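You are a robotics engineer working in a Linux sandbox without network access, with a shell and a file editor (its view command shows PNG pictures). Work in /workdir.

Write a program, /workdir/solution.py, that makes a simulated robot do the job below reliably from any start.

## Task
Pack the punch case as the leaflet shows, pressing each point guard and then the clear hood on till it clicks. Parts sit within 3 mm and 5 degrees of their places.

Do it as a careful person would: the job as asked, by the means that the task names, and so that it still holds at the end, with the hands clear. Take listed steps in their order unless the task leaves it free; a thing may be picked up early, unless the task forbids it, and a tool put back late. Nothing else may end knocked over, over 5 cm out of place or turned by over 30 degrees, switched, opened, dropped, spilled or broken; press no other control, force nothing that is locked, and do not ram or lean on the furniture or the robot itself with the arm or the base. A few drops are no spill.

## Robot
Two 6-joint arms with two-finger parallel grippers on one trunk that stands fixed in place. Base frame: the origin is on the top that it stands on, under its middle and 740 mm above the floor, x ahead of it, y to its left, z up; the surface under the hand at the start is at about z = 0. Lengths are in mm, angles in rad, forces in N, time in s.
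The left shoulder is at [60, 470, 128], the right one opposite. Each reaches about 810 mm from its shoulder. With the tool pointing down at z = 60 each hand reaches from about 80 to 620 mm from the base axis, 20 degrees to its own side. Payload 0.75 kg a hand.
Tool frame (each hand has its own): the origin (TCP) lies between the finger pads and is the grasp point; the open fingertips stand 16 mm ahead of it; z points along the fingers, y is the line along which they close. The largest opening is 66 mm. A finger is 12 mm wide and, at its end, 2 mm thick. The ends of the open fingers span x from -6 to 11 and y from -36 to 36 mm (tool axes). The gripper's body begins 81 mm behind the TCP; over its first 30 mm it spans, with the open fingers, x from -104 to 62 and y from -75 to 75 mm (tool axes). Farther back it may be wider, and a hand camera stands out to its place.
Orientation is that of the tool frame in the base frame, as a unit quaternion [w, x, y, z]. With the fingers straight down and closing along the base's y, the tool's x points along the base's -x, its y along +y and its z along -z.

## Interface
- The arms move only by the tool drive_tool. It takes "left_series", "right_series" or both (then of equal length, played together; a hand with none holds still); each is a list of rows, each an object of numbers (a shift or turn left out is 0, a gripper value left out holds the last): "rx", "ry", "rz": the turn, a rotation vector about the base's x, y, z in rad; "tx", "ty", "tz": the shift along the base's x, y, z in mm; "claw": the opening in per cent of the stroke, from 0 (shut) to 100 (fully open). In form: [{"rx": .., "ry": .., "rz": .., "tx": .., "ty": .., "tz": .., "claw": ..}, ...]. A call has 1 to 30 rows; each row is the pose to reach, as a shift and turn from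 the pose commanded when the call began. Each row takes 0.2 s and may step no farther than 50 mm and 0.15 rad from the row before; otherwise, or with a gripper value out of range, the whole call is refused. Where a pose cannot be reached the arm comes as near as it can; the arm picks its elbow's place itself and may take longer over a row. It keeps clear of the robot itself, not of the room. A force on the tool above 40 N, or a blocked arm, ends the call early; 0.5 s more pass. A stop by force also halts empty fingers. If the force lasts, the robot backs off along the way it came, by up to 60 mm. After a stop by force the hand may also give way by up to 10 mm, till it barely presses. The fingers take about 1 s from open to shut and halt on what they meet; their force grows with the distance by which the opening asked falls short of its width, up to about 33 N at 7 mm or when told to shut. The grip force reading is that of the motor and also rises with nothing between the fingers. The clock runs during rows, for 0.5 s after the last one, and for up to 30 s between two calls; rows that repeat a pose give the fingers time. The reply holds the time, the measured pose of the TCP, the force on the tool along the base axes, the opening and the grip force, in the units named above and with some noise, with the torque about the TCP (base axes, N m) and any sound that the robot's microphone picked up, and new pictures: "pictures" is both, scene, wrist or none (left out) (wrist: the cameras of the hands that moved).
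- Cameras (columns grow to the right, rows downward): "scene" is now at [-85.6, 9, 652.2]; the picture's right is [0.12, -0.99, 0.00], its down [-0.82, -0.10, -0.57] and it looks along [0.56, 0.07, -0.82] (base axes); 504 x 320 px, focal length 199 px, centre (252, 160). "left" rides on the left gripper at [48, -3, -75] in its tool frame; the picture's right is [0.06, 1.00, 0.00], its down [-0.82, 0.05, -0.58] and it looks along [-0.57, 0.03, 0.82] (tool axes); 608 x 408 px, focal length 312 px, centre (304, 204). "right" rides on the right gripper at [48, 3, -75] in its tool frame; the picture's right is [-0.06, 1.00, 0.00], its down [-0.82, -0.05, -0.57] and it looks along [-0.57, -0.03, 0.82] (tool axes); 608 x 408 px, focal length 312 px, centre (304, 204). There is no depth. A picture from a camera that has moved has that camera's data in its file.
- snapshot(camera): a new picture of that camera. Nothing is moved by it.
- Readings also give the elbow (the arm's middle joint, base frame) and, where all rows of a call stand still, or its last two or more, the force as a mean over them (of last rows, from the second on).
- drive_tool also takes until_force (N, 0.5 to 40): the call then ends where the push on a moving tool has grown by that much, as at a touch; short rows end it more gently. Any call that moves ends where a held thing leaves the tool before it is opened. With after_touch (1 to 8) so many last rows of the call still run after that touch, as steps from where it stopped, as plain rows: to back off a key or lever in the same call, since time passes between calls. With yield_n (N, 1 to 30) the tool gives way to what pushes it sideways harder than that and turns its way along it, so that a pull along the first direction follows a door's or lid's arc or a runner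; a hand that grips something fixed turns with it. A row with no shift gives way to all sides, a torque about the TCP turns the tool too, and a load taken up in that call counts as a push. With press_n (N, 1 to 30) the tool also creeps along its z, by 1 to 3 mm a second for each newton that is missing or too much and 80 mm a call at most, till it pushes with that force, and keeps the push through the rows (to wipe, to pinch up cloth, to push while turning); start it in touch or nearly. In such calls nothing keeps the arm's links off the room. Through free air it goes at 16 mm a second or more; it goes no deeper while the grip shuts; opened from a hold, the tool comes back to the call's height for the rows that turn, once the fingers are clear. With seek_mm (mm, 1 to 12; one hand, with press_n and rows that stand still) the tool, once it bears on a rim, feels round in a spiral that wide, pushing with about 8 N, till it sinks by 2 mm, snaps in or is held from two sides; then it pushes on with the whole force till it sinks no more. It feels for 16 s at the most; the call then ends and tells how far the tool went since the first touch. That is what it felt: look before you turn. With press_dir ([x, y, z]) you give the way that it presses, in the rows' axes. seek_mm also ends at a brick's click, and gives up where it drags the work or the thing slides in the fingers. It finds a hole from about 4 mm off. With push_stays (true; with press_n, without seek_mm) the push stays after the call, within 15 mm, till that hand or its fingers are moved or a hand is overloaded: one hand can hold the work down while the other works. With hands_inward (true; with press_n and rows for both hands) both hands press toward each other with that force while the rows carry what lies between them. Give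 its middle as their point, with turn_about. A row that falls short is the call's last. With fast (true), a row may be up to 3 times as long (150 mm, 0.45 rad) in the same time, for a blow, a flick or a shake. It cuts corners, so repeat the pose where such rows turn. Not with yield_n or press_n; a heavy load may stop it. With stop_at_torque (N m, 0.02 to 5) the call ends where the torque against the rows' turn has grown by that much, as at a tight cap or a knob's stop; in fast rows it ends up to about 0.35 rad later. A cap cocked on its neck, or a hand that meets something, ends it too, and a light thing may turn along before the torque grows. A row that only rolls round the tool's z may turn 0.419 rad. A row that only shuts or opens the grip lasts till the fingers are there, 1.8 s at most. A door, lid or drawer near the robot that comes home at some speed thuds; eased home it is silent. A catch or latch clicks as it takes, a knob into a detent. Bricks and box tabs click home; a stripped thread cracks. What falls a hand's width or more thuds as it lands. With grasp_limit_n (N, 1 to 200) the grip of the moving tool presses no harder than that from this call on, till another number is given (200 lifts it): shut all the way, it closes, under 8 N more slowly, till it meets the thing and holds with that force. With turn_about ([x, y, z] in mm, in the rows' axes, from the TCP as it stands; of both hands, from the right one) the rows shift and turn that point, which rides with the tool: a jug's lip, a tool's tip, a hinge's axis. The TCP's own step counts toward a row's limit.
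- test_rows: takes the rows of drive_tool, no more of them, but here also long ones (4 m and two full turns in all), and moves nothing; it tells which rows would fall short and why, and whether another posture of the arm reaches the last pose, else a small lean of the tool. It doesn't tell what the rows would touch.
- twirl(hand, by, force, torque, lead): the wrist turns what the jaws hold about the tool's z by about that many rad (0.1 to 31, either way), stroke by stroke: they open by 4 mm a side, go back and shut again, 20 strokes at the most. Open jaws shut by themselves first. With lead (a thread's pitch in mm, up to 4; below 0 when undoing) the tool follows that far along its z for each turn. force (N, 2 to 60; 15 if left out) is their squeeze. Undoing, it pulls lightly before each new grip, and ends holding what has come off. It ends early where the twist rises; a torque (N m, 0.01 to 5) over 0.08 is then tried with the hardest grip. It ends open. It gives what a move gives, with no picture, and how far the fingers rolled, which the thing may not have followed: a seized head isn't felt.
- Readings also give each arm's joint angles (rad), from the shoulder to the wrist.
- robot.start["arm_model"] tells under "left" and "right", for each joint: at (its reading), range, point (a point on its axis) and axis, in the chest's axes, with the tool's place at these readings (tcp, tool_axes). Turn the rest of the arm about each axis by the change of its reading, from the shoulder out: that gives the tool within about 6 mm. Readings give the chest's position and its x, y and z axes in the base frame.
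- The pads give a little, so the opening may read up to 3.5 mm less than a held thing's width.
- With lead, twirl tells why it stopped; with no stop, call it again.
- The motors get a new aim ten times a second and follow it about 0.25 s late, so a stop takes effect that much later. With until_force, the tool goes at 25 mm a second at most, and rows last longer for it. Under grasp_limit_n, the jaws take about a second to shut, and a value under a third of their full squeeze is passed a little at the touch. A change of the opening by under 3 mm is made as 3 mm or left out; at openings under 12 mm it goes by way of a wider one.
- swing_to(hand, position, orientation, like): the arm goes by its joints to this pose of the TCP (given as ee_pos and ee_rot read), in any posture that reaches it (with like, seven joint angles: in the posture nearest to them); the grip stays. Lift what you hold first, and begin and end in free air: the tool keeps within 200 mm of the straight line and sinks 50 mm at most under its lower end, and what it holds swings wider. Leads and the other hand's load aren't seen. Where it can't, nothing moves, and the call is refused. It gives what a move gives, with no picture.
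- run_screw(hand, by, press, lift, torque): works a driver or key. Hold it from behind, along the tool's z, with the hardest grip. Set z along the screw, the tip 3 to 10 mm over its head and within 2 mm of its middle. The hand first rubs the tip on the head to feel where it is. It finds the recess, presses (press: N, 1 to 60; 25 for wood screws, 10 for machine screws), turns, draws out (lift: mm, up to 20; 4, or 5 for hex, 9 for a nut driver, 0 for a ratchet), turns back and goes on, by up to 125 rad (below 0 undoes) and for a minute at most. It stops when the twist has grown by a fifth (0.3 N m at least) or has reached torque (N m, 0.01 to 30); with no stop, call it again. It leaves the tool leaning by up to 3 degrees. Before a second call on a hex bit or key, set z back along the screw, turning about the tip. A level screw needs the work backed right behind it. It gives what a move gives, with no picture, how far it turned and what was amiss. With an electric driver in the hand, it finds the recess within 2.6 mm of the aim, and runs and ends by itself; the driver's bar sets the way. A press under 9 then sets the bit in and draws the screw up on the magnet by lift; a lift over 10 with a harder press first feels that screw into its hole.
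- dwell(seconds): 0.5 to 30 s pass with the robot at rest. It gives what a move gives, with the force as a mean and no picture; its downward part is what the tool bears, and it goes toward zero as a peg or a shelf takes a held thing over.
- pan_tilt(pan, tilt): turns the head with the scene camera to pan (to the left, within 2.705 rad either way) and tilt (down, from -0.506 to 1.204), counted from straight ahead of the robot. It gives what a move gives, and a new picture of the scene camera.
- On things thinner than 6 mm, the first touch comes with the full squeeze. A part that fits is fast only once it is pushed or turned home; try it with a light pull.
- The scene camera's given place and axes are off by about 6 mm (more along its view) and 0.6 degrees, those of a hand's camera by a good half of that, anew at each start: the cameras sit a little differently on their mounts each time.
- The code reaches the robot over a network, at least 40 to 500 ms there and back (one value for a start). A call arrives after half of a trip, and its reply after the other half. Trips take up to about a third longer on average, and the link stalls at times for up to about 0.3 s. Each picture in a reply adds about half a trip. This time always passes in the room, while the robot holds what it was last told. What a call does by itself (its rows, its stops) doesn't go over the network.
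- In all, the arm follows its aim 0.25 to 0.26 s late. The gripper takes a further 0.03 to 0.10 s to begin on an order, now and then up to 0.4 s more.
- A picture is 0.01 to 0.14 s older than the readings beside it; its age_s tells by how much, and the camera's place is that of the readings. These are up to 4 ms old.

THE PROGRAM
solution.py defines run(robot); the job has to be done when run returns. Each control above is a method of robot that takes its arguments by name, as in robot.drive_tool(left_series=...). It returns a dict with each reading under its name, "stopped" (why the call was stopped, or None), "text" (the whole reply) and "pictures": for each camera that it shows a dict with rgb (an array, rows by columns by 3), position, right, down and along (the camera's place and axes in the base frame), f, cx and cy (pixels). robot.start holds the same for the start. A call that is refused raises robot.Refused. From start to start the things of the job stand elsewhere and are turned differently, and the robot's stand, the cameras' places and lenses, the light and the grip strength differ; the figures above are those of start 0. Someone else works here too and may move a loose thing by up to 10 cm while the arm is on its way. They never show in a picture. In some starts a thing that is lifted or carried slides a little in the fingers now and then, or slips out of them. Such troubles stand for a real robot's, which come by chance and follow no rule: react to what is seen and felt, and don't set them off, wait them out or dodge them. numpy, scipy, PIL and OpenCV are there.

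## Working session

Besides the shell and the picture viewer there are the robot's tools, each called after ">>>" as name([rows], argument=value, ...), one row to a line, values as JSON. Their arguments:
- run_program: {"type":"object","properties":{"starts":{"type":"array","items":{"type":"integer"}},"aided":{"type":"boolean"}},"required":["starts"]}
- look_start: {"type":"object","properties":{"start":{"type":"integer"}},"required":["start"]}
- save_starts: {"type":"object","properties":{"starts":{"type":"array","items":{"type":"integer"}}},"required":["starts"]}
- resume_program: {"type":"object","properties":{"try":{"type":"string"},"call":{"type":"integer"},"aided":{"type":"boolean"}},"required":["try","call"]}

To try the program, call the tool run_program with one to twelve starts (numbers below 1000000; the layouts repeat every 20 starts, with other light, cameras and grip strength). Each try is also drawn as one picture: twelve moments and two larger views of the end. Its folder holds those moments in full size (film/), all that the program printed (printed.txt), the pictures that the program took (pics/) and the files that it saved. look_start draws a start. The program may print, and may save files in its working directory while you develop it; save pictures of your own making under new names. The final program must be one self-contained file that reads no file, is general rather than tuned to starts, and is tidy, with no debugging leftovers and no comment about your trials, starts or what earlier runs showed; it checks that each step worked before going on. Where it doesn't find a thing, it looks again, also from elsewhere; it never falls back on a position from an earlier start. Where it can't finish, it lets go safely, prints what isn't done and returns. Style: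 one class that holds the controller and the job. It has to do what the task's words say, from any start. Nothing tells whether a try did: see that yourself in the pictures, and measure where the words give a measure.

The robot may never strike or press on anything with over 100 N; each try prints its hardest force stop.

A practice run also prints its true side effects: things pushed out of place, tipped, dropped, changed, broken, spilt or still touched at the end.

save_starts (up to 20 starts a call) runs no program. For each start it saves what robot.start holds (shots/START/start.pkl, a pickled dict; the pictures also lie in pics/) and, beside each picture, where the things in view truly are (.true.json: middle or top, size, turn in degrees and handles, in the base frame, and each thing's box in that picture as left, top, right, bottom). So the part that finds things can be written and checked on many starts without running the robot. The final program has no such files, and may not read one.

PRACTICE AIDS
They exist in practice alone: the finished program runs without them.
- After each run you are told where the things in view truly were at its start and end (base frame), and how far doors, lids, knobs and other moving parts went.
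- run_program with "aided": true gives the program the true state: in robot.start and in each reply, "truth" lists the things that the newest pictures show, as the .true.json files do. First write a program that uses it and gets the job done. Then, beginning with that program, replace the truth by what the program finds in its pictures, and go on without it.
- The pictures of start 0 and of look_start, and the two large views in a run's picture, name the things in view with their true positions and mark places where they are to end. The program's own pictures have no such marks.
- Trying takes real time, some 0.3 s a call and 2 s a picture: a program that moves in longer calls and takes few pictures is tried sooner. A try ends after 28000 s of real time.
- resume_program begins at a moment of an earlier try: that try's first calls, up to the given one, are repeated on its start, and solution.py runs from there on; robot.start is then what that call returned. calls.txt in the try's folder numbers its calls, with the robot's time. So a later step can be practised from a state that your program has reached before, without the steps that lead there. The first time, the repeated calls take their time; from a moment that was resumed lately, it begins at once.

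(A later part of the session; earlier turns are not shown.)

```bash
cd /workdir; cat src/a_head.py src/b_geom.py src/c_view.py src/d_room.py
```

```text
"""Packs the punch case: six punches, six point guards, the canister, then the clear hood.

Lengths are in mm. The world frame lies on the table under the middle of the case's foot,
x away from the robot, y along the row of holes, z up. Both arms are calibrated against the
board and the foot from their own pictures, and every part is measured again just before it
is taken, while it is held, and after it is let go.
"""
from types import SimpleNamespace as Bag

import cv2
import numpy as np
from scipy.spatial.transform import Rotation

HANDS = ("left", "right")
UP = np.array([0.0, 0.0, 1.0])
DEG = np.pi / 180


# ---------------------------------------------------------------- geometry

def norm(v):
    return np.linalg.norm(v, axis=-1)


def unit(v):
    v = np.asarray(v, float)
    return v / np.maximum(norm(v)[..., None], 1e-12)


def cross(a, b):
    a, b = np.asarray(a), np.asarray(b)
    return np.stack([a[..., 1] * b[..., 2] - a[..., 2] * b[..., 1],
                     a[..., 2] * b[..., 0] - a[..., 0] * b[..., 2],
                     a[..., 0] * b[..., 1] - a[..., 1] * b[..., 0]], -1)


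def turn(vector):
    """Rotation matrices of rotation vectors."""
    vector = np.asarray(vector, float)
    skew = cross(np.eye(3), unit(vector)[..., None, :])
    size = norm(vector)[..., None, None]
    return np.eye(3) + np.sin(size) * skew + (1 - np.cos(size)) * skew @ skew


def turn_of(matrix):
    return Rotation.from_matrix(matrix).as_rotvec()


def back(matrix):
    return np.swapaxes(matrix, -1, -2)


def apply(matrix, vector):
    return (matrix @ np.asarray(vector, float)[..., None])[..., 0]


def angle(a, b):
    return np.arccos(np.clip((unit(a) * unit(b)).sum(-1), -1, 1))


def spin(a, i, j):
    """Rotations by a that take base axis i towards base axis j."""
    matrix = np.zeros(np.shape(a) + (3, 3))
    matrix[..., 3 - i - j, 3 - i - j] = 1
    matrix[..., i, i] = matrix[..., j, j] = np.cos(a)
    matrix[..., j, i], matrix[..., i, j] = np.sin(a), -np.sin(a)
    return matrix


def rot_x(a):
    return spin(a, 1, 2)


def rot_y(a):
    return spin(a, 2, 0)


def rot_z(a):
    return spin(a, 0, 1)


def heading(a):
    return rot_z(a)[..., 0]


def tool_axes(yaw, lean=0.0):
    """Tool pointing down, its camera behind it as seen along yaw; lean tips it towards yaw."""
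    return rot_z(yaw) @ np.diag([-1.0, 1.0, -1.0]) @ rot_y(-np.asarray(lean))


def align(a, b):
    """The shortest rotation that takes direction a to direction b."""
    return turn(unit(cross(a, b)) * angle(a, b)[..., None])


def frame_of(axis):
    """Axes whose z is the given direction; y is level unless z is about upright."""
    y = unit(cross(np.where(np.abs(axis[..., 2:]) < 0.95, UP, [-1.0, 0, 0]), axis))
    return np.stack([cross(y, axis), y, axis], -1)


def grid(*values):
    """All combinations of the values, as one flat array for each."""
    return [v.ravel() for v in np.meshgrid(*values, indexing="ij")]


# ---------------------------------------------------------------- the arms

SIDE = {"left": -1.0, "right": 1.0}
# The elbow stays well bent: in a straight arm the joints' friction reads as a large force.
JOINT_LOW = np.array([-0.15, -1.7, 0.82, -2.9, 0.3, -2.95])
JOINT_HIGH = np.array([2.9, 1.15, 2.9, 2.9, 2.12, 2.95])
UPPER_ARM = np.array([59.55, 0.0, 300.0])
FOREARM, HAND_LENGTH = 300.0, 199.8
STROKE = 66.0
# What a calibration holds: joint offsets, turn and shift of the shoulder, and of the camera.
CALIBRATION_SPREAD = np.r_[np.array([1.2, 1, 1, 3, 2, 3]) * DEG, [0.5 * DEG] * 3, 12, 12, 3,
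                           [0.35 * DEG] * 3, 3, 3, 3]


def shoulder(hand):
    return np.array([60.0, -470.0 * SIDE[hand], 128.0])


def forward(hand, q):
    """The arm in the base frame at these readings: tool, elbow, wrist and the joints' lines."""
    s, q = SIDE[hand], np.moveaxis(q, -1, 0)
    waist = rot_z(s * q[0])
    upper = waist @ rot_y(q[1])
    fore = upper @ rot_y(q[2])
    rolled = fore @ rot_z(s * q[3])
    axes = rolled @ rot_y(q[4]) @ rot_z(s * q[5])
    elbow = shoulder(hand) + upper @ UPPER_ARM
    wrist = elbow + FOREARM * fore[..., 2]
    lines = [s * waist[..., 2], waist[..., 1], waist[..., 1], s * fore[..., 2], rolled[..., 1], s * axes[..., 2]]
    return Bag(tcp=wrist + HAND_LENGTH * axes[..., 2], axes=axes, elbow=elbow, wrist=wrist,
               lines=np.stack(lines, -2))


def jacobian(hand, q):
    a, top = forward(hand, q), shoulder(hand)
    return np.vstack([cross(a.lines, a.tcp - [top, top, a.elbow, a.wrist, a.wrist, a.wrist]).T, a.lines.T])


def inverse(hand, tcp, axes):
    """Joint angles with the elbow up and the wrist bent forward; NaN out of reach."""
    s = SIDE[hand]
    w = tcp - HAND_LENGTH * axes[..., 2] - shoulder(hand)
    upper, kink = norm(UPPER_ARM), np.arctan2(UPPER_ARM[0], UPPER_ARM[2])
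    c = (norm(w) ** 2 - upper ** 2 - FOREARM ** 2) / (2 * upper * FOREARM)
    bend, waist = np.arccos(np.where(np.abs(c) < 1, c, np.nan)), np.arctan2(w[..., 1], w[..., 0])
    lift = (np.arctan2(norm(w[..., :2]), w[..., 2]) - kink
            - np.arctan2(FOREARM * np.sin(bend), upper + FOREARM * c))
    m = back(rot_z(waist) @ rot_y(lift + bend + kink)) @ axes
    return np.stack([s * waist, lift, bend + kink, s * np.arctan2(m[..., 1, 2], m[..., 0, 2]),
                     np.arccos(np.clip(m[..., 2, 2], -1, 1)), s * np.arctan2(m[..., 2, 1], -m[..., 2, 0])], -1)


def joint_room(q):
    """How far the joints are from the ends of their working range; negative beyond."""
    return np.nan_to_num(np.minimum(q - JOINT_LOW, JOINT_HIGH - q).min(-1), nan=-9)


def read_joints(hand, reply):
    """The joint angles, sharpened by the finer reading of the tool's pose."""
    q = np.delete(np.array(reply[hand + "_joint angles"], float), 2)
    w, x, y, z = reply[hand + "_ee_rot"]
    a = forward(hand, q)
    miss = np.r_[reply[hand + "_ee_pos"] - a.tcp, turn_of(Rotation.from_quat([x, y, z, w]).as_matrix() @ a.axes.T)]
    weight = 1 / np.array([0.08] * 3 + [0.0007] * 3)
    j = jacobian(hand, q) * weight[:, None]
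    return q + np.linalg.solve(j.T @ j + np.eye(6) / 0.0006 ** 2, j.T @ (miss * weight))


def true_arm(arm, q, fit=None):
    """Where tool, elbow and wrist truly are in the world when the joints read q."""
    fit = arm.fit if fit is None else fit
    a, top = forward(arm.hand, q + fit[:6]), shoulder(arm.hand)
    axes, origin = arm.world.axes.T @ turn(fit[6:9]), (top + fit[9:12] - arm.world.origin) @ arm.world.axes
    tcp, elbow, wrist = (origin + (p - top) @ axes.T for p in (a.tcp, a.elbow, a.wrist))
    return Bag(tcp=tcp, axes=axes @ a.axes, elbow=elbow, wrist=wrist, shoulder=origin)


def true_camera(arm, q, fit=None):
    fit = arm.fit if fit is None else fit
    a = true_arm(arm, q, fit)
    return a.tcp + a.axes @ (arm.lens_at + fit[15:18]), a.axes @ arm.lens_axes @ turn(fit[12:15])


def joints_for(arm, tcp, axes):
    """The readings at which the tool truly has this pose in the world; NaN out of reach."""
    tip, top = turn(arm.fit[6:9]), shoulder(arm.hand)
    in_base = tcp @ arm.world.axes.T + arm.world.origin
    return inverse(arm.hand, top + (in_base - top - arm.fit[9:12]) @ tip, tip.T @ arm.world.axes @ axes) - arm.fit[:6]


def camera_slope(arm, q):
    """How the camera's turn and place change with each number of the calibration."""
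    at, axes = true_camera(arm, q)
    slope = np.zeros((6, 18))
    for k, step in enumerate(CALIBRATION_SPREAD * 1e-3):
        at2, axes2 = true_camera(arm, q, arm.fit + np.eye(18)[k] * step)
        m = axes2 @ axes.T
        slope[:, k] = np.r_[m[2, 1], m[0, 2], m[1, 0], at2 - at] / step
    return slope


# How far a moving joint trails its aim, the least step it can make, and how its landing scatters.
FRICTION = np.array([2.3, 13.5, 7.0, 2.2, 3.2, 2.5]) * 1e-3
LEAST_STEP = np.array([4.5, 0.0, 0.0, 4.5, 4.5, 4.5]) * 1e-3
SCATTER = np.array([1.5, 0.7, 0.7, 1.5, 1.5, 2.0]) * 1e-3
STIFFNESS = np.array([146, 240, 240, 80, 120, 24]) * 1e3
# How far each joint gives under the weight of the bracket, the hand, the forearm and the upper arm.
GIVE = np.array([[0, 0, 0, 0], [0, 1.5, 13, 20], [0, 1.5, 5, 0],
                 [-1, 8, 0, 0], [-1, 6.5, 0, 0], [-8, 0, 0, 0]]) * 1e-3


def droop(hand, q):
    """How far the aims must lie from the joints to carry the links."""
    a = forward(hand, q)
    levers = np.stack([a.axes[..., 0], a.axes[..., 2], unit(a.wrist - a.elbow), unit(a.elbow - shoulder(hand))], -2)
    return (a.lines @ back(cross(levers, UP)) * GIVE).sum(-1)


def paced(hand, start, end, step=38.0):
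    """Rows on the straight line between two sets of joint angles, easing in and out."""
    share = np.linspace(0, 1, 25)
    a = forward(hand, start + (end - start) * share[:, None])
    rows = np.maximum(norm(np.diff(a.tcp, axis=0)) / step, norm(turn_of(a.axes[1:] @ back(a.axes[:-1]))) / 0.095)
    rows = np.r_[0, np.cumsum(np.maximum(rows, np.abs(end - start).max() / 24 / 0.12) + 1e-9)]
    count = int(np.ceil(rows[-1])) + 3
    speed = np.minimum(np.minimum(np.arange(count) + 1, count - np.arange(count)), 4)
    return start + (end - start) * np.interp(np.cumsum(speed) / speed.sum() * rows[-1], rows, share)[:, None]


def in_short_steps(aims):
    """Pairs of an arm and its rows, with rows put in where any of the arms would step too far."""
    paths, counts = [np.vstack([arm.aim, rows]) for arm, rows in aims], 1
    for (arm, _), path in zip(aims, paths):
        a = forward(arm.hand, path)
        steps = np.maximum(norm(np.diff(a.tcp, axis=0)) / 44, norm(turn_of(a.axes[1:] @ back(a.axes[:-1]))) / 0.13)
        counts = np.maximum(counts, np.ceil(steps).astype(int))
    return [(arm, np.vstack([np.linspace(a, b, n + 1)[1:] for a, b, n in zip(path, path[1:], counts)]))
            for (arm, _), path in zip(aims, paths)]


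def best_nudge(slope, miss, scatter):
    """The joint steps that are likely to leave the least of a miss, moving only the joints worth it."""
    best = (np.inf, None)
    for code in range(1, 64):
        free, steps = (code >> np.arange(6)) & 1 > 0, np.zeros(6)
        cost = (norm(slope.T * scatter[:, None])[free] ** 2).sum()
        for _ in range(2):
            some = slope[:, free]
            steps[free] = np.linalg.solve(some.T @ some + 100 * np.eye(free.sum()),
                                          some.T @ (miss - slope[:, ~free] @ steps[~free]))
            short = free & (np.abs(steps) < LEAST_STEP)
            steps[short] = np.copysign(LEAST_STEP, steps)[short]
            free = free & ~short
        best = min(best, (cost + norm(miss - slope @ steps) ** 2, steps), key=lambda pair: pair[0])
    return best[1]


# ---------------------------------------------------------------- pictures

def project(view, points):
    local = (np.asarray(points, float) - view.at) @ view.axes
    return local[..., :2] / np.maximum(local[..., 2:], 1e-3) * view.f + view.centre


def depth(view, points):
    return (np.asarray(points, float) - view.at) @ view.axes[:, 2]


def ray(view, pixel):
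    flat = (np.asarray(pixel, float) - view.centre) / view.f
    return np.concatenate([flat, np.ones(flat.shape[:-1] + (1,))], -1) @ view.axes.T


def on_level(view, pixel, z):
    way = ray(view, pixel)
    return view.at + way * (z - view.at[2]) / np.minimum(way[..., 2:], -1e-3)


def sample(image, pixels):
    """The image's values at pixels of any shape."""
    flat = np.asarray(pixels, np.float32).reshape(-1, 2)
    rows = -(-len(flat) // 1024)
    if rows == 0:
        return np.zeros(pixels.shape[:-1] + image.shape[2:], image.dtype)
    grid = np.zeros((rows * 1024, 2), np.float32)
    grid[:len(flat)] = np.clip(flat, -9, 9999)
    out = cv2.remap(image, grid.reshape(rows, 1024, 2), None, cv2.INTER_LINEAR)
    return out.reshape((-1,) + image.shape[2:])[:len(flat)].reshape(pixels.shape[:-1] + image.shape[2:])


def in_sight(view, pixels):
    """True where pixels lie in the picture and not behind the hand's own fingers."""
    return sample(view.clear, pixels) > 250


def visible(view, points, blockers=()):
    """True where the picture shows these points, as far as the robot and the blockers go."""
    seen = in_sight(view, project(view, points)) & (depth(view, points) > 20)
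    for solid in (*view.blockers, *blockers):
        seen &= ~hides(solid, view.at, points)
    return seen


def new_view(picture):
    rgb = cv2.GaussianBlur(picture["rgb"].astype(np.float32) / 255, (0, 0), 0.7)
    clear = np.pad(np.full(np.subtract(rgb.shape[:2], 2), 255, np.uint8), 1)
    return Bag(rgb=rgb, clear=clear, blockers=[], screens=[], f=picture["f"], at=np.array(picture["position"], float),
               centre=np.array([picture["cx"], picture["cy"]]) - 0.5,
               axes=Rotation.from_matrix(np.c_[picture["right"], picture["down"], picture["along"]]).as_matrix())


def finger_mask(arm, opening):
    """The part of a hand's picture that its own fingers leave clear."""
    lens = Bag(at=arm.lens_at + arm.fit[15:18], axes=arm.lens_axes @ turn(arm.fit[12:15]),
               f=arm.lens.f, centre=arm.lens.centre)
    fingers = np.zeros_like(arm.lens.clear)
    for side in (-1, 1):
        corners = np.array([[(x, side * (opening / 2 + y), z) for x in (x0, x1) for y in (inner, outer)]
                            for z, x0, x1, inner, outer in FINGER])
        for pair in zip(corners, corners[1:]):
            cv2.fillConvexPoly(fingers, cv2.convexHull(np.int32(project(lens, np.vstack(pair)))), 255)
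    size = 2 * int(4 + 6 * np.sqrt(arm.spread.diagonal()[15:].max())) + 1
    return arm.lens.clear & ~cv2.dilate(fingers, cv2.getStructuringElement(cv2.MORPH_ELLIPSE, (size, size)))


def normals_in(view, points, tangents):
    """Pixels of points on edges, and the unit normals of those edges in the picture."""
    pixels = project(view, points)
    way = unit(project(view, points + 0.1 * tangents) - pixels)
    return pixels, np.stack([way[:, 1], -way[:, 0]], 1)


def peaks(response, offsets):
    """For each row the place and height of its highest peak; height 0 if it is at an end."""
    rows, k = np.arange(len(response)), response[:, 1:-1].argmax(1) + 1
    a, b, c = response[rows, k - 1], response[rows, k], response[rows, k + 1]
    fine = np.clip(0.5 * (a - c) / np.minimum(a - 2 * b + c, -1e-9), -0.5, 0.5)
    return offsets[k] + fine * (offsets[1] - offsets[0]), np.where((b >= a) & (b >= c), b, 0)


# ---------------------------------------------------------------- the board and the foot

BOARD_TOP, FOOT_TOP = 12.0, 42.0
HOLES = np.array([[0.0, 87.0 - 29.0 * k, FOOT_TOP] for k in range(7)])
RING_RADII, RING_WIDTH = (9.6, 9.6, 11.1, 11.1, 12.6, 12.6, 13.6), 2.8
RING, CREAM, BLUE = range(3)


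def fixed_edges():
    """Points on the rings, and on the edges of stops, rack and board with the brighter side to the left.

    The outward direction is that of the upright face under an edge; zero where there is none.
    """
    rows = []
    for hole, radius in zip(HOLES, RING_RADII):
        for a in np.arange(30) * np.pi / 15:
            rows.append([*(hole + radius * heading(a)), *heading(a + np.pi / 2), 0, 0, 0, RING])
< truncated lines 364-405 >
...]


def rough_turn(view, reach):
    """Turns the camera, by up to reach, to where the fixed edges meet most of the picture's."""
    points, tangents, kinds, _ = edges_in(view, 30)
    points = points + (kinds == RING)[:, None] * cross(tangents, UP) * RING_WIDTH / 2
    normals = normals_in(view, points, tangents)[1]
    shades = edge_shades(view.rgb)
    soft = cv2.GaussianBlur(shades, (0, 0), 3.0 * view.f / 312)
    soft[..., RING] = cv2.GaussianBlur(shades[..., RING], (0, 0), 1.5 * view.f / 312)
    slopes = np.stack([cv2.Sobel(soft, -1, 1, 0), cv2.Sobel(soft, -1, 0, 1)], -1) * (view.clear > 250)[..., None, None]
    steps = np.arange(-reach, reach + 1e-6, 0.5 * DEG)
    turns = np.array([(a, b, c) for a in steps for b in steps for c in steps[len(steps) // 2 % 2::2]])
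    tries = view.axes @ Rotation.from_rotvec(turns).as_matrix()
    scores = []
    for some in np.array_split(tries, len(tries) // 500 + 1):
        local = (points - view.at) @ some
        pixels = np.rint(local[..., :2] / local[..., 2:] * view.f + view.centre).astype(int)
        inside = ((pixels >= 0) & (pixels < view.clear.shape[::-1])).all(-1)
        pixels *= inside[..., None]
        meets = (slopes[pixels[..., 1], pixels[..., 0], kinds] * normals).sum(-1) * inside
        scores.append(np.clip(meets, -0.25, 0.25).sum(1))
    view.axes = tries[np.concatenate(scores).argmax()]


def locate_camera(view, spread, reaches):
    """Fits the view's pose to the fixed edges, given the covariance of its turn and place.

    Returns the information that the picture holds on the pose, its pull away from the fitted
    pose, and the counts of edge points that agree and that were looked for.
    """
    at0, axes0, prior = view.at, view.axes, np.linalg.inv(spread)
    info, pull, agree, sought = np.zeros((6, 6)), np.zeros(6), 0, 0
    for reach in reaches:
        points, tangents, kinds, face_shows = edges_in(view)
        keep = ~face_shows | (reach > 3)
        points, tangents, kinds = points[keep], tangents[keep], kinds[keep]
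        pixels, normals = normals_in(view, points, tangents)
        offsets = np.arange(-reach - 1, reach + 1.01, 0.5)
        lines = pixels[:, None] + normals[:, None] * offsets[:, None]
        seen = in_sight(view, lines).all(1)
        if seen.sum() < 8:
            break
        ring = kinds == RING
        rim = project(view, points + cross(tangents, UP) * RING_WIDTH / 2) - pixels
        rim = (ring * np.maximum(np.abs((rim * normals).sum(1)), 1.3))[:, None, None] * normals[:, None]
        rise, fall = (edge_shades(sample(view.rgb, lines + way * rim))[np.arange(len(kinds)), :, kinds] for way in (-1, 1))
        shades = rise - ring[:, None] * fall
        shift, height = peaks(shades[:, 2:] - shades[:, :-2], offsets[1:-1])
        good = seen & (height > 0.02)
        points, normals, found = points[good], normals[good], (pixels + normals * shift[:, None])[good]
        for _ in range(3):
            miss = ((found - project(view, points)) * normals).sum(1)
            arm, z = points - view.at, depth(view, points)[:, None]
            flat = (project(view, points) - view.centre) / view.f
            grad = view.f / z * (np.c_[normals, -(normals * flat).sum(1)] @ view.axes.T)
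            slope = np.c_[cross(grad, arm), -grad]
            weight = 1 / (1 + (miss / (0.25 * reach)) ** 2) / max(1.0, 0.5 * reach) ** 2
            info, pull = slope.T * weight @ slope, slope.T * weight @ miss
            away = np.r_[turn_of(view.axes @ axes0.T), view.at - at0]
            step = np.linalg.solve(info + prior, pull - prior @ away)
            view.axes, view.at = turn(step[:3]) @ view.axes, view.at + step[3:]
            pull = pull - info @ step
        agree, sought = int((np.abs(miss) < 0.8).sum()), int(seen.sum())
    return info, pull, agree, sought


def locate_world(view):
    """The world frame in the base frame, from a picture of the scene camera; None if not found."""
    x, y = np.arange(-160, 700, 4.0), np.arange(-600, 600, 4.0)
    points = np.stack(grid(x, y, [BOARD_TOP]), -1).reshape(len(x), len(y), 3)
    blue = np.clip(edge_shades(sample(view.rgb, project(view, points)))[..., BLUE] / 0.2, -1, 1)
    u, v = np.arange(-240, 241, 4.0), np.arange(-360, 361, 4.0)
    around = np.stack(grid(u, v, [BOARD_TOP + 2]), -1).reshape(len(u), len(v), 3)
    best = (0.25, None, None)
    for yaw in np.arange(-30, 31, 1.5) * DEG:
        local = around @ rot_z(yaw)
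        outside = gap_to(BOARD, local - 3 * UP)
        covered = np.minimum(gap_to(RACK, local), gap_to(BLOCK, local)) < 2
        pattern = np.where((outside < 0) & ~covered, 1.0, -1.0) * ((np.abs(outside) < 30) | covered)
        pattern[(gap_to(BOARD, local * [1, 1, 0] + 6 * UP) < 0) & (pattern == 0)] = 0.3
        match = cv2.matchTemplate(blue, pattern.astype(np.float32), cv2.TM_CCORR) / np.abs(pattern).sum()
        i, j = np.unravel_index(match.argmax(), match.shape)
        best = max(best, (match[i, j], np.array([x[i] - u[0], y[j] - v[0], 0]), yaw), key=lambda row: row[0])
    _, origin, yaw = best
    if origin is None:
        return None
    seen = Bag(**{**vars(view), "at": (view.at - origin) @ rot_z(yaw), "axes": rot_z(-yaw) @ view.axes})
    spread = np.diag(np.r_[0.6 * DEG, 0.6 * DEG, 2 * DEG, 15, 15, 8] ** 2)
    agree, sought = locate_camera(seen, spread, (5, 4, 3, 2, 1.5))[2:]
    if agree < 60:
        return None
    to_base = view.axes @ seen.axes.T
    origin = view.at - to_base @ seen.at
    return Bag(origin=origin * [1, 1, 0], axes=rot_z(np.arctan2(to_base[1, 0], to_base[0, 0])))


PICTURE_JITTER = np.diag(np.r_[[0.0006] * 3, [0.15] * 3] ** 2)


def sight_of(arm, view):
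    """Locates a hand's picture in the world. Returns what that tells of the arm, or None."""
    slope = camera_slope(arm, view.q)
    spread = slope @ arm.spread @ slope.T + PICTURE_JITTER
    doubt = np.sqrt(np.trace(spread[:3, :3]) + np.trace(spread[3:, 3:]) / 250 ** 2)
    at, axes = true_camera(arm, view.q)
    rough, found = doubt > 0.8 * DEG, []
    for shift in [(0, 0, 0), (1, 1, 0), (-1, 1, 0), (-1, -1, 0), (1, -1, 0)][:5 if rough else 1]:
        view.at, view.axes = at + shift * np.sqrt(spread.diagonal()[3:]), axes
        if rough:
            rough_turn(view, np.ceil(min(3 * doubt, 8 * DEG) / DEG) * DEG)
        reaches = (12, 10, 8, 6, 4, 3, 2, 1.5)[0 if rough else 3 if doubt > 0.3 * DEG else 5:]
        found.append((*locate_camera(view, spread, reaches), view.at, view.axes))
        if found[-1][2] > 0.92 * found[-1][3]:
            break
    info, pull, agree, sought, view.at, view.axes = max(found, key=lambda result: result[2])
    view.agreement = (agree, sought)
    if agree < (120 if rough else 20) or agree < (0.72 if rough else 0.55) * sought:
        view.at, view.axes = at, axes
        return None
    soften = np.linalg.inv(np.eye(6) + info @ PICTURE_JITTER)
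    return Bag(q=view.q, slope=slope, info=soften @ info, pull=soften @ pull, at=view.at, axes=view.axes)


def recalibrate(arm):
    """Fits the arm's calibration to all its located pictures; those that disagree count less."""
    q, slopes, infos, pulls, places, axes = (np.array([getattr(sight, name) for sight in arm.sights])
                                             for name in ("q", "slope", "info", "pull", "at", "axes"))
    for attempt in range(4):
        at, fitted = true_camera(arm, q)
        miss = np.c_[turn_of(axes @ back(fitted)), places - at]
        weights = 1 / (1 + (attempt > 0) * (apply(infos, miss) * miss).sum(1) / 30)
        arm.spread = np.linalg.inv(np.diag(CALIBRATION_SPREAD ** -2.0)
                                   + np.tensordot(weights, back(slopes) @ infos @ slopes, 1))
        pull = weights @ apply(back(slopes), pulls + apply(infos, miss))
        arm.fit = arm.fit + arm.spread @ (pull - arm.fit / CALIBRATION_SPREAD ** 2)


# ---------------------------------------------------------------- what the arms may hit

def box(centre, half, axes=np.eye(3)):
    return Bag(centre=np.array(centre, float), half=np.array(half, float), axes=axes)


def rod(start, end, radius):
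    start, end = np.array(start, float), np.array(end, float)
    return box((start + end) / 2, [radius, norm(end - start) / 2], frame_of(unit(end - start)))


def gap_to(solid, points):
    """Distance of points from a box or a rod; negative inside."""
    local = np.abs((points - solid.centre) @ solid.axes)
    if len(solid.half) == 2:
        local = np.stack([np.hypot(local[..., 0], local[..., 1]), local[..., 2]], -1)
    out = local - solid.half
    return norm(np.maximum(out, 0)) + np.minimum(out.max(-1), 0)


def hides(solid, eye, points):
    """True where the solid stands between the eye and the points."""
    half = solid.half if len(solid.half) == 3 else solid.half[[0, 0, 1]] * [0.9, 0.9, 1]
    start, way = (eye - solid.centre) @ solid.axes, (points - eye) @ solid.axes + 1e-9
    near, far = (-np.sign(way) * half - start) / way, (np.sign(way) * half - start) / way
    return np.maximum(near.max(-1), 0) < np.minimum(far.min(-1), 1 - 1.5 / norm(way))


TABLE = box([0, 0, -50], [1000, 1000, 50])
BOARD = box([20, 0, 6], [130, 290, 6])
BOARD_SIDES = box(BOARD.centre, BOARD.half + [2, 2, 0])
RACK = box([0, 205, 17], [44, 66, 5])
BLOCK = box([0, 0, 27], [21.5, 102.5, 15])
BACK_OF_TABLE = box([260, 0, 125], [20, 320, 156], rot_y(30 * DEG))
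FLOORS = [TABLE, BOARD]
FIXTURES = FLOORS + [RACK, BLOCK, box([0, 0, 16], [29, 110, 4]),
                     box([0, 0, 14], [37.5, 67, 2.5]), box([0, 0, 14], [17.5, 118.5, 2.5])]


def off_floor(solids):
    return [solid for solid in solids if not any(solid is floor for floor in FLOORS)]


def standing_on_base(world, rods):
    return [rod((a - world.origin) @ world.axes, (b - world.origin) @ world.axes, r) for a, b, r in rods]


def pedestals(*tiers):
    return [([x, y, 0], [x, y, height], radius) for x, y, _ in map(shoulder, HANDS) for height, radius in tiers]


def robot_stand(world):
    """The camera's mast and the arms' feet."""
    return standing_on_base(world, [([0, 0, 0], [0, 0, 64], 52), ([0, 0, 0], [0, 0, 108], 38),
                                    ([0, 0, 108], [-85, 0, 650], 33), *pedestals((22, 105), (170, 66))])


def out_of_bounds(world):
    """Where no hand goes: round the arms' feet, behind the mast, and towards the wall and the table's ends."""
    behind = [box(([x, 0, 0] - world.origin) @ world.axes, [200, y, 1000], world.axes.T) for x, y in ((-250, 280), (-420, 1000))]
    return standing_on_base(world, pedestals((22, 120), (120, 112))) + behind + [
        box([470, 0, 0], [100, 1000, 1000]), box([270, 820, 0], [250, 200, 1000]), box([0, -820, 0], [1000, 200, 130])]


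# Sections of a finger in tool axes: z, its span in x, and its span in y beyond the pad's face.
FINGER = np.array([[15, -1, 9, 0, 2], [8, -3, 10, 0.5, 5], [0, -6, 11, 1.3, 8], [-10, -10, 13, 2.5, 13],
                   [-20, -14, 15, 4, 18], [-31, -18, 18, 5, 22], [-43, -23, 25, 6, 26],
                   [-54, -26, 28, 7, 28], [-66, -20, 20, 7, 29]])
# Balls (x, y, z, radius) that cover the rail, the camera, the bracket and the wrist.
GRIPPER = np.array([[x, y, -86, 17] for x in (-9, 9) for y in (-64, -38, -13, 13, 38, 64)]
                   + [[50, 0, -82, 14], [30, 0, -88, 9], [-28, 0, -100, 20], [-58, 0, -128, 22]]
                   + [[-92, y, z, 24] for y in (-8, 8) for z in (-116, -136)]
                   + [[-5, 0, -118, 30], [0, 0, -160, 36], [0, 0, -200, 42]], float)


def finger_balls(opening):
    z, x0, x1, inner, outer = FINGER.T
    radius, y = (outer - inner) / 2, (opening + inner + outer) / 2
    return np.vstack([np.c_[x, side * y, z, radius] for side in (-1, 1)
                      for x in (x0 + 0.7 * radius, (x0 + x1) / 2, x1 - 0.7 * radius)])


def arm_balls(pose, tool_balls):
    """Centres and radii of the balls on the tool and along the forearm."""
    on_tool = pose.tcp[..., None, :] + tool_balls[:, :3] @ back(pose.axes)
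    steps = np.linspace(0, 0.85, 6)[:, None]
    on_forearm = pose.elbow[..., None, :] + steps * (pose.wrist - pose.elbow)[..., None, :]
    return np.concatenate([on_tool, on_forearm], -2), np.r_[tool_balls[:, 3], 50, [38] * 5]


def arm_solids(pose, opening):
    """The whole arm as a few boxes and rods."""
    blocks = [([0, 0, -86], [22, 78, 13]), ([40, 0, -83], [22, 9, 10]), ([-57, 0, -126], [58, 25, 31])]
    for side in (-1, 1):
        blocks += [([x, side * (opening / 2 + y), z], half) for x, y, z, half in
                   ((3, 5, 7, [9, 4.5, 9.5]), (0, 11, -16, [17, 10, 14]), (1, 17, -52, [27, 13, 22]))]
    solids = [box(pose.tcp + pose.axes @ at, half, pose.axes) for at, half in blocks]
    beyond = 35 * unit(pose.wrist - pose.elbow)
    return solids + [rod(pose.tcp - 98 * pose.axes[:, 2], pose.wrist, 36),
                     rod(pose.elbow - beyond, pose.wrist + beyond, 42), rod(pose.shoulder, pose.elbow, 55)]


def clearance(pose, tool_balls, solids, enough=40.0):
    """For each pose the arm's least distance from the solids and from its own forearm."""
    centres, radii = arm_balls(pose, tool_balls)
    least = np.full(centres.shape[:-2], enough)
    middle, span = pose.tcp - 90 * pose.axes[..., 2], (norm(tool_balls[:, :3] + 90 * UP) + tool_balls[:, 3]).max()
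    for solid in solids:
        near = gap_to(solid, middle) < span + enough
        near |= (gap_to(solid, centres[..., -6:, :]) < 50 + enough).any(-1)
        if near.any():
            least[near] = np.minimum(least[near], (gap_to(solid, centres[near]) - radii).min(-1))
    forearm = unit(pose.elbow - pose.wrist)[..., None, :]
    lumps = pose.tcp[..., None, :] + GRIPPER[:-3, :3] @ back(pose.axes) - pose.wrist[..., None, :]
    off_forearm = norm(lumps - forearm * np.maximum((lumps * forearm).sum(-1, keepdims=True), 0))
    own = (off_forearm - GRIPPER[:-3, 3] - 30).min(-1)
    return np.where(own < 0, np.minimum(least, own), least)



def detour(start, goal, free, random):
    """Corners of a free way between two postures, found by growing a tree of free stretches from each; or None."""
    def nearest(tree, q):
        return min(tree, key=lambda way: norm(way[-1] - q))

    trees = [[[start]], [[goal]]]
    for k in range(600):
        aim = start + (goal - start) * random.uniform(size=6) + random.normal(0, 0.5, 6)
        way = nearest(trees[k % 2], aim)
        way = way + [way[-1] + (aim - way[-1]) * min(1, random.uniform(0.15, 0.7) / norm(aim - way[-1]))]
        if free(*way[-2:]):
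            trees[k % 2].append(way)
            rest = nearest(trees[1 - k % 2], way[-1])[::-1]
            if free(way[-1], rest[0]):
                way, corners = (way + rest)[::-1 if k % 2 else 1][1:], [start]
                while way:
                    far = max((j for j, q in enumerate(way) if free(corners[-1], q)), default=0)
                    corners, way = corners + [way[far]], way[far + 1:]
                return corners[1:]
    return None
```

```bash
cd /workdir; cat src/m_motion.py src/n_look.py
```

```text
# ---------------------------------------------------------------- the controller and the job

SAFE_HEIGHT, PATIENCE = 110.0, 6
PECKS = np.vstack([size * heading(np.array(ways) * DEG)[:, :2] for size, ways in
                   ((0, (0, 0)), (1.4, (0, 180, 60, 240, 120, 300)), (2.6, (0, 180, 90, 270, 45, 225, 135, 315)))])
PARKED = np.array([0.5, -0.83, 2.0, 0.0, 1.9, 0.0])


class Stuck(Exception):
    """The step in hand cannot go on as planned."""


class Lost(Stuck):
    """A thing is not where it was thought to be."""


class Packer:
    """Drives both arms, keeps track of what lies where, and packs the case."""

    def __init__(self, robot):
        self.robot, self.troubles = robot, (Stuck, robot.Refused, np.linalg.LinAlgError, ValueError)
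        self.random = np.random.default_rng(0)
        self.reply, self.trouble = robot.start, None
        self.world = Bag(origin=np.zeros(3), axes=np.eye(3))
        self.arms = [self.new_arm(hand) for hand in HANDS]
        self.leaflet, self.hood, self.loose, self.packed = None, None, [], {}
        self.views, self.done, self.hood_put_on = [], set(), False
        self.clicks, self.setbacks, self.slack = 0, 0, 0

    def new_arm(self, hand):
        start = self.robot.start
        q, lens = read_joints(hand, start), new_view(start["pictures"][hand])
        a = forward(hand, q)
        return Bag(hand=hand, world=self.world, q=q, aim=q, aim_known=False, sag=np.zeros(6), way=np.zeros(6),
                   friction=FRICTION.copy(), opening=start[hand + "_opening"], held=None, hold=None,
                   gain=np.ones(3, np.float32), board_colours=[],
                   lens=lens, lens_at=(lens.at - a.tcp) @ a.axes, lens_axes=a.axes.T @ lens.axes,
                   fit=np.zeros(18), spread=np.diag(CALIBRATION_SPREAD ** 2), sights=[])

    def other(self, arm):
        return self.arms[arm is self.arms[0]]

    # ------------------------------------------------------------ moving

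    def note(self, reply):
        """Takes in the readings of a reply."""
        for arm in self.arms:
            arm.q, arm.opening = read_joints(arm.hand, reply), reply[arm.hand + "_opening"]
        self.reply = reply
        self.clicks += any(sound in str(reply.get("heard")) for sound in ("snap", "click"))

    def drive(self, aims, opening=None, pictures=None):
        """Plays rows of joint aims, given as (arm, rows) pairs. False if the call was stopped."""
        aims = in_short_steps(aims)
        done, count = 0, len(aims[0][1])
        while done < count:
            series, size = {}, 30
            for arm, rows in aims:
                now, then = forward(arm.hand, arm.aim), forward(arm.hand, rows[done:done + 30])
                series[arm.hand] = np.c_[then.tcp - now.tcp, turn_of(then.axes @ now.axes.T)]
                size = min(size, np.r_[norm(series[arm.hand][:, 3:]) > 2.0, True].argmax())
            options = {"pictures": pictures} if pictures and done + size == count else {}
            claw = {} if opening is None else {"claw": float(np.clip(100 * opening / STROKE, 0, 100))}
            for hand, rows in series.items():
                options[hand + "_series"] = [dict(zip(("tx", "ty", "tz", "rx", "ry", "rz"), row), **claw)
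                                             for row in rows[:size].tolist()]
            self.note(self.robot.drive_tool(**options))
            done += size
            self.trouble = self.reply["stopped"] or ("out of reach" in self.reply["text"] and "the arm falls short")
            for arm, rows in aims:
                arm.aim = arm.q if self.trouble else rows[done - 1]
                arm.aim_known &= not self.trouble
            if self.trouble:
                return False
        return True

    def leads(self, arm, path):
        """Aims that lead each joint along the path against its friction, then let it rest."""
        steps, way = np.diff(np.vstack([arm.q, path]), axis=0), np.zeros((len(path) + 1, 6))
        for i, step in enumerate(steps):
            way[i + 1] = np.where(np.abs(step) > 2e-5, np.sign(step), way[i])
        path = np.vstack([arm.q, path, [path[-1]] * 3])
        lead = np.vstack([way[1], way[1:], way[-1], way[-1], np.zeros(6)]) * arm.friction
        return path + droop(arm.hand, path) + arm.sag + lead, way[-1]

    def follow(self, arm, path, free=True, **options):
        """Takes the joints along a path. In free air the miss at its end teaches the next move."""
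        path = np.atleast_2d(path)
        (aims, way), far = self.leads(arm, path), np.abs(path[-1] - arm.q).max() > 0.15
        if not self.drive([(arm, aims)], **options):
            raise Stuck(self.trouble)
        if free and np.abs(path[-1] - arm.q).max() > 0.06:
            arm.aim_known = False
        if free:
            miss = np.clip(path[-1] - arm.q, -0.02, 0.02)
            arm.sag = np.clip(arm.sag + (0.8 if far else 0.6) * miss, -0.04, 0.04)
            turned = (way * arm.way < 0) & (not far)
            arm.friction = np.clip(arm.friction + 0.2 * miss * way * turned, 0.6 * FRICTION, 1.6 * FRICTION)
        arm.way = np.where(way != 0, way, arm.way)

    def grip(self, arm, opening, **options):
        """Moves the fingers alone."""
        if not self.drive([(arm, np.array([arm.aim] * 3))], opening, **options):
            raise Stuck(self.trouble)

    def straight(self, arm, tcp, axes, step=6.0, start=None):
        """Joint rows that take the tool on a straight line."""
        now = true_arm(arm, arm.q if start is None else start)
        twist = turn_of(axes @ now.axes.T)
        count = int(max(norm(tcp - now.tcp) / step, norm(twist) / (0.01 * step))) + 1
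        share = np.arange(1, count + 1)[:, None] / count
        return joints_for(arm, now.tcp + (tcp - now.tcp) * share, turn(twist * share) @ now.axes)

    def slide(self, arm, tcp, axes, step=6.0, **options):
        path = self.straight(arm, tcp, axes, step)
        if joint_room(path).min() < -0.08 or np.abs(np.diff(np.vstack([arm.q, path]), axis=0)).max() > 0.3:
            raise Stuck("out of reach")
        self.follow(arm, path, **options)

    def slope(self, arm, q, point):
        """How a point that rides with the tool shifts, and how the tool turns, with each joint."""
        shift, twist = np.split(jacobian(arm.hand, q + arm.fit[:6]).T, 2, axis=1)
        shift, twist = shift @ self.world.axes, twist @ self.world.axes
        return np.c_[shift + cross(twist, true_arm(arm, q).axes @ point), twist].T

    def push(self, arm, q, point, force):
        """How far the aims must lead the joints for a point on the tool to push with this force."""
        return force @ self.slope(arm, q, point)[:3] / STIFFNESS

    def settle(self, arm, tcp, axes, point=np.zeros(3), level=0.5, height=1.0, tilt=1.2 * DEG, tries=8):
        """Nudges a point that rides with the tool to where it would be in this pose of the tool."""
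        weight, sag, held_off = 1 / np.array([level, level, height, tilt, tilt, tilt]), arm.sag, False
        for attempt in range(tries + 1):
            now = true_arm(arm, arm.q)
            miss = np.r_[tcp + (axes - now.axes) @ point - now.tcp, turn_of(axes @ now.axes.T)] * weight
            worst = max(norm(miss[:2]), abs(miss[2]), norm(miss[3:]))
            if worst < 1 + 0.08 * attempt or attempt == tries:
                return worst
            slope = self.slope(arm, arm.q, point)
            if held_off or norm(slope[:3] @ (arm.sag - sag)) > 9 or norm(miss / weight * [1, 1, 1, 80, 80, 80]) > 30:
                arm.sag = sag
                raise Stuck("the hand is held off its place")
            goal = arm.q + best_nudge(slope * weight[:, None], miss, SCATTER)
            count = int(np.abs(goal - arm.q).max() / 0.02) + 1
            meant, start = slope[:3] @ (goal - arm.q), arm.q
            self.follow(arm, np.linspace(arm.q, goal, count + 1)[1:])
            held_off = norm(meant) > 4 and meant @ slope[:3] @ (arm.q - start) < 0.15 * meant @ meant

    # ------------------------------------------------------------ keeping clear

    def scenery(self, *without):
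        """All solids but the arms, what they hold, and these things."""
        without += tuple(arm.held for arm in self.arms)
        things = [self.leaflet, self.hood, *self.loose, *self.packed.values()]
        solids = FIXTURES + robot_stand(self.world) + ([] if self.leaflet else [BACK_OF_TABLE])
        return solids + [solid for thing in things if thing and not any(thing is other for other in without)
                         for solid in solids_of(thing)]

    def solids(self, arm, *without):
        """All that this arm has to keep clear of."""
        other = self.other(arm)
        solids = self.scenery(*without) + out_of_bounds(self.world) + arm_solids(true_arm(other, other.q), other.opening)
        return solids + (solids_of(self.in_hand(other)) if other.held else [])

    def in_hand(self, arm):
        """The held thing, at the pose that the arm now gives it."""
        now = true_arm(arm, arm.q)
        arm.held.centre, arm.held.axes = now.tcp + now.axes @ arm.hold.centre, now.axes @ arm.hold.axes
        return arm.held

    def balls(self, arm, opening=None):
        """The balls that cover the hand and what it holds."""
        balls = [finger_balls(arm.opening if opening is None else opening), GRIPPER]
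        return np.vstack(balls + ([held_balls(arm.held.kind, arm.hold.centre, arm.hold.axes)] if arm.held else []))

    def room(self, arm, q, balls=None, solids=None):
        """The arm's clearance at each of these joint angles; far below zero where it can't go."""
        q = np.atleast_2d(q)
        least, able = np.full(len(q), -99.0), joint_room(q) > -0.08
        if able.any():
            least[able] = clearance(true_arm(arm, q[able]), self.balls(arm) if balls is None else balls,
                                    self.solids(arm) if solids is None else solids)
        return least

    def route(self, arm, goal, margin, opening=None, search=False):
        """Corners of a path in joint space that keeps the margin, except close to its ends; or None."""
        balls, solids = self.balls(arm, max(arm.opening, opening or 0)), self.solids(arm)
        ends = np.array([arm.q, goal])
        tips, end_room = true_arm(arm, ends).tcp, self.room(arm, ends, balls, solids)

        def raised(q, height):
            return q - np.eye(6)[1] * height / max(norm((forward(arm.hand, q).tcp - shoulder(arm.hand))[:2]), 250)

        def tucked(q):
            return np.r_[q[0], -0.5, 1.6, 0.5 * q[3], 1.5, q[5]]

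        def shortfall(corners):
            path = np.vstack([np.linspace(a, b, int(np.abs(b - a).max() / 0.05) + 3)
                              for a, b in zip(corners, corners[1:])])
            away = norm(true_arm(arm, path).tcp[:, None] - tips)
            need = np.minimum(margin, (np.minimum(end_room, margin) - 1.5 + 0.25 * away).min(1))
            return (need - self.room(arm, path, balls, solids)).max()

        centres, radii = arm_balls(true_arm(arm, ends), balls)
        below = (SAFE_HEIGHT - (centres[..., 2] - radii).min(1)) * (norm(tips[1] - tips[0]) > 70)
        vias = [[raised(q, height) for q, height in zip(ends, below) if height > 10], []]
        vias += [[raised(q, height) for q in some] for height in (45, 100, 170) for some in (ends[:1], ends[1:], ends)]
        for height in (0, 60):
            vias += [[raised(arm.q, height), *some, raised(goal, height)]
                     for some in ([tucked((arm.q + goal) / 2)], [tucked(arm.q), tucked(goal)])]
        best = (0.5 * margin, None)
        for via in vias:
            best = min(best, (shortfall([arm.q, *via, goal]), [*via, goal]), key=lambda pair: pair[0])
            if best[0] <= 0:
                break
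        if search and not best[1]:
            return detour(arm.q, goal, lambda *corners: shortfall(corners) < 0.2 * margin, self.random)
        return best[1]

    def travel(self, arm, goal, margin=16.0, opening=None, pictures=None, corners=None):
        """Goes to the joint angles round everything, sending an idle other arm home if it is in the way."""
        corners, other = corners or self.route(arm, goal, margin, opening), self.other(arm)
        if not corners:
            home = not other.held and self.route(other, PARKED, 16, search=True)
            if home:
                self.travel(other, PARKED, corners=home)
            corners = self.route(arm, goal, margin, opening, search=True)
        if not corners:
            raise Stuck("no way there")
        path = np.vstack([paced(arm.hand, a, b) for a, b in zip([arm.q] + corners, corners)])
        self.follow(arm, path, opening=opening, pictures=pictures if arm.aim_known else None)
        if not arm.aim_known:
            self.renew_aim(arm)
            self.follow(arm, goal, pictures=pictures)

    def renew_aim(self, arm):
        """Gives the arm an absolute aim, from which the rows of later calls count."""
        a = forward(arm.hand, arm.aim)
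        x, y, z, w = Rotation.from_matrix(a.axes).as_quat().tolist()
        try:
            self.note(self.robot.swing_to(hand=arm.hand, position=a.tcp.tolist(), orientation=[w, x, y, z],
                                          like=np.insert(arm.aim, 2, 0).tolist()))
            arm.aim_known, arm.sag = not self.reply["stopped"], np.zeros(6)
        except self.robot.Refused:
            pass

    def park(self, arm):
        """Sends the arm home unless it holds something."""
        if not arm.held and np.abs(arm.q - PARKED).max() > 0.1:
            self.travel(arm, PARKED)

    # ------------------------------------------------------------ looking

    def find_world(self):
        """Parks both arms and finds the board with the scene camera."""
        for arm in self.arms:
            self.follow(arm, paced(arm.hand, arm.q, PARKED), opening=STROKE)
            self.renew_aim(arm)
        for pan, tilt in ((0, 1.05), (0.25, 0.9), (-0.25, 0.9), (0, 1.2)):
            world = locate_world(new_view(self.robot.pan_tilt(pan=pan, tilt=tilt)["pictures"]["scene"]))
            if world:
                self.world.origin, self.world.axes = world.origin, world.axes
                return
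        raise Stuck("the board is not to be seen")

    def view_from(self, arm):
        """The hand's picture in the last reply, located in the world."""
        view, other = new_view(self.reply["pictures"][arm.hand]), self.other(arm)
        view.arm, view.q, view.opening = arm, arm.q, arm.opening
        view.clear = finger_mask(arm, arm.opening)
        view.blockers = robot_stand(self.world) + arm_solids(true_arm(other, other.q), other.opening)
        things = [self.hood, *self.packed.values(), *(self.in_hand(some) for some in self.arms if some.held)]
        view.screens = [solid for thing in filter(None, things) for solid in solids_of(thing)]
        sight = sight_of(arm, view)
        view.rings, view.located = ring_mask(view), sight is not None
        if sight:
            arm.sights.append(sight)
            recalibrate(arm)
            colour = board_colour(view)
            if colour is not None:
                arm.board_colours.append(colour)
                arm.gain = np.float32(BOARD_COLOUR / np.median(arm.board_colours, 0))
        return view

    def picture(self, arm):
        self.grip(arm, None, pictures="wrist")
        return self.view_from(arm)

    def lookouts(self, arm, targets, distances, margin):
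        """Postures, with their camera poses, from which the hand's camera has one of the targets in view."""
        pick, count = self.random.uniform, 12000
        axes = tool_axes(pick(-np.pi, np.pi, count), pick(-1.1, 0.9, count))
        sights = axes @ rot_y(-pick(0.35, 0.85, count))
        at = targets[self.random.integers(len(targets), size=count)] - pick(*distances, count)[:, None] * sights[..., 2]
        q = joints_for(arm, at - axes @ arm.lens_at, axes)
        able = np.flatnonzero(joint_room(q) > 0.05)
        able = able[self.room(arm, q[able], self.balls(arm, STROKE)) > margin][:300]
        clear = finger_mask(arm, STROKE)
        return q[able], [Bag(**{**vars(arm.lens), "at": a, "axes": b, "clear": clear})
                         for a, b in zip(at[able], axes[able] @ arm.lens_axes)]

    def look_from(self, arm, q, corners=None):
        self.travel(arm, q, 22, STROKE, "wrist", corners)
        return self.view_from(arm)

    def vantages(self, arm, thing, points, distances, merit, margin):
        """Postures from which the camera shows these points of a thing, with the worth of each."""
        q, lenses = self.lookouts(arm, points.mean(0)[None], distances, margin)
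        if not lenses:
            return []
        eyes = np.array([lens.at for lens in lenses])
        hidden = np.any([hides(solid, eyes[:, None], points) for solid in self.solids(arm, thing)], 0)
        shown = (np.array([in_sight(lens, project(lens, points)) for lens in lenses]) & ~hidden).mean(1)
        anchors = np.array([min(in_sight(lens, project(lens, FIXED_EDGES[0][::4])).sum() / 30, 1) for lens in lenses])
        worth = shown ** 2 * merit(unit(eyes - thing.centre)) * 200 / norm(eyes - thing.centre)
        worth *= (1 + 0.3 * anchors) / (1 + 0.06 * np.abs(q - arm.q).max(1))
        return [(worth[k], arm, q[k]) for k in np.argsort(-worth)[:4]]

    def look_at(self, arms, thing, distances, merit, margin=22, points=None):
        """A picture of the thing, from the direction of most merit that one of these arms can get to; or None."""
        points = skin(thing) if points is None else points
        options = [option for arm in arms for option in self.vantages(arm, thing, points, distances, merit, margin)]
        for search in (False, True):
            for worth, arm, q in sorted(options, key=lambda option: -option[0])[:2 if search else None]:
                corners = worth > 0.01 and self.route(arm, q, 22, STROKE, search)
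                if corners:
                    return self.look_from(arm, q, corners)
        return None

    def look_round(self, thing, views):
        """Adds a picture of the thing from a new side. The hood shows best from high up, against the board."""
        distances, steep = ((230, 340), 3) if thing.kind is HOOD else ((160, 260), 0)
        views += filter(None, [self.look_at(self.arms, thing, distances, lambda ways: (1.3 * ways[:, 2]) ** steep
                                            * norm(ways[:, :2]) * (0.1 + freshness(ways, thing.centre, views)))])

    def survey(self, arm, count):
        """Takes pictures of the arm's side of the table, each from where it adds the most."""
        cells = np.stack(grid(np.arange(-280, 200, 30.0), np.arange(-440, 441, 30.0), [15.0]), -1)
        worth = np.where(gap_to(BOARD, cells) < 100, 1.0, 0.4) * (cells[:, 1] * SIDE[arm.hand] < 60)
        pick = self.random.uniform
        targets = np.c_[pick(-170, 170, 1500), -SIDE[arm.hand] * pick(-20, 360, 1500), np.full(1500, 15)]
        q, lenses = self.lookouts(arm, targets, (250, 330), 38)
        axes, screens = np.array([lens.axes for lens in lenses]), solids_of(self.hood) if self.hood else []

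        def shown(view):
            return visible(view, cells, screens) * np.clip((330 / norm(cells - view.at)) ** 3, 0, 1)

        shows = np.array([shown(lens) for lens in lenses])
        anchored = np.array([visible(lens, HOLES).sum() >= 5 and visible(lens, FIXED_EDGES[0]).sum() > 300 for lens in lenses])
        for _ in range(count):
            score = shows @ (worth * 0.45 ** sum((shown(view) for view in self.views), np.zeros(len(cells))))
            for view in self.views:
                score *= np.clip(norm(turn_of(axes @ view.axes.T)) / 0.9, 0.1 if view.arm is arm else 1, 1)
            score *= np.where(anchored | (len(arm.sights) >= 5), 1, 0.01) / (1 + 0.08 * np.abs(q - arm.q).max(1))
            self.views.append(self.look_from(arm, q[score.argmax()]))
        if len(arm.sights) < 4:
            raise Stuck(f"the {arm.hand} hand's camera does not find the board")
        views = [view for view in self.views if view.arm is arm]
        for view in views:
            view.clear = finger_mask(arm, view.opening)
        if len(arm.sights) <= len(views):
            arm.sights = list(filter(None, (sight_of(arm, view) for view in views)))
            recalibrate(arm)
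```

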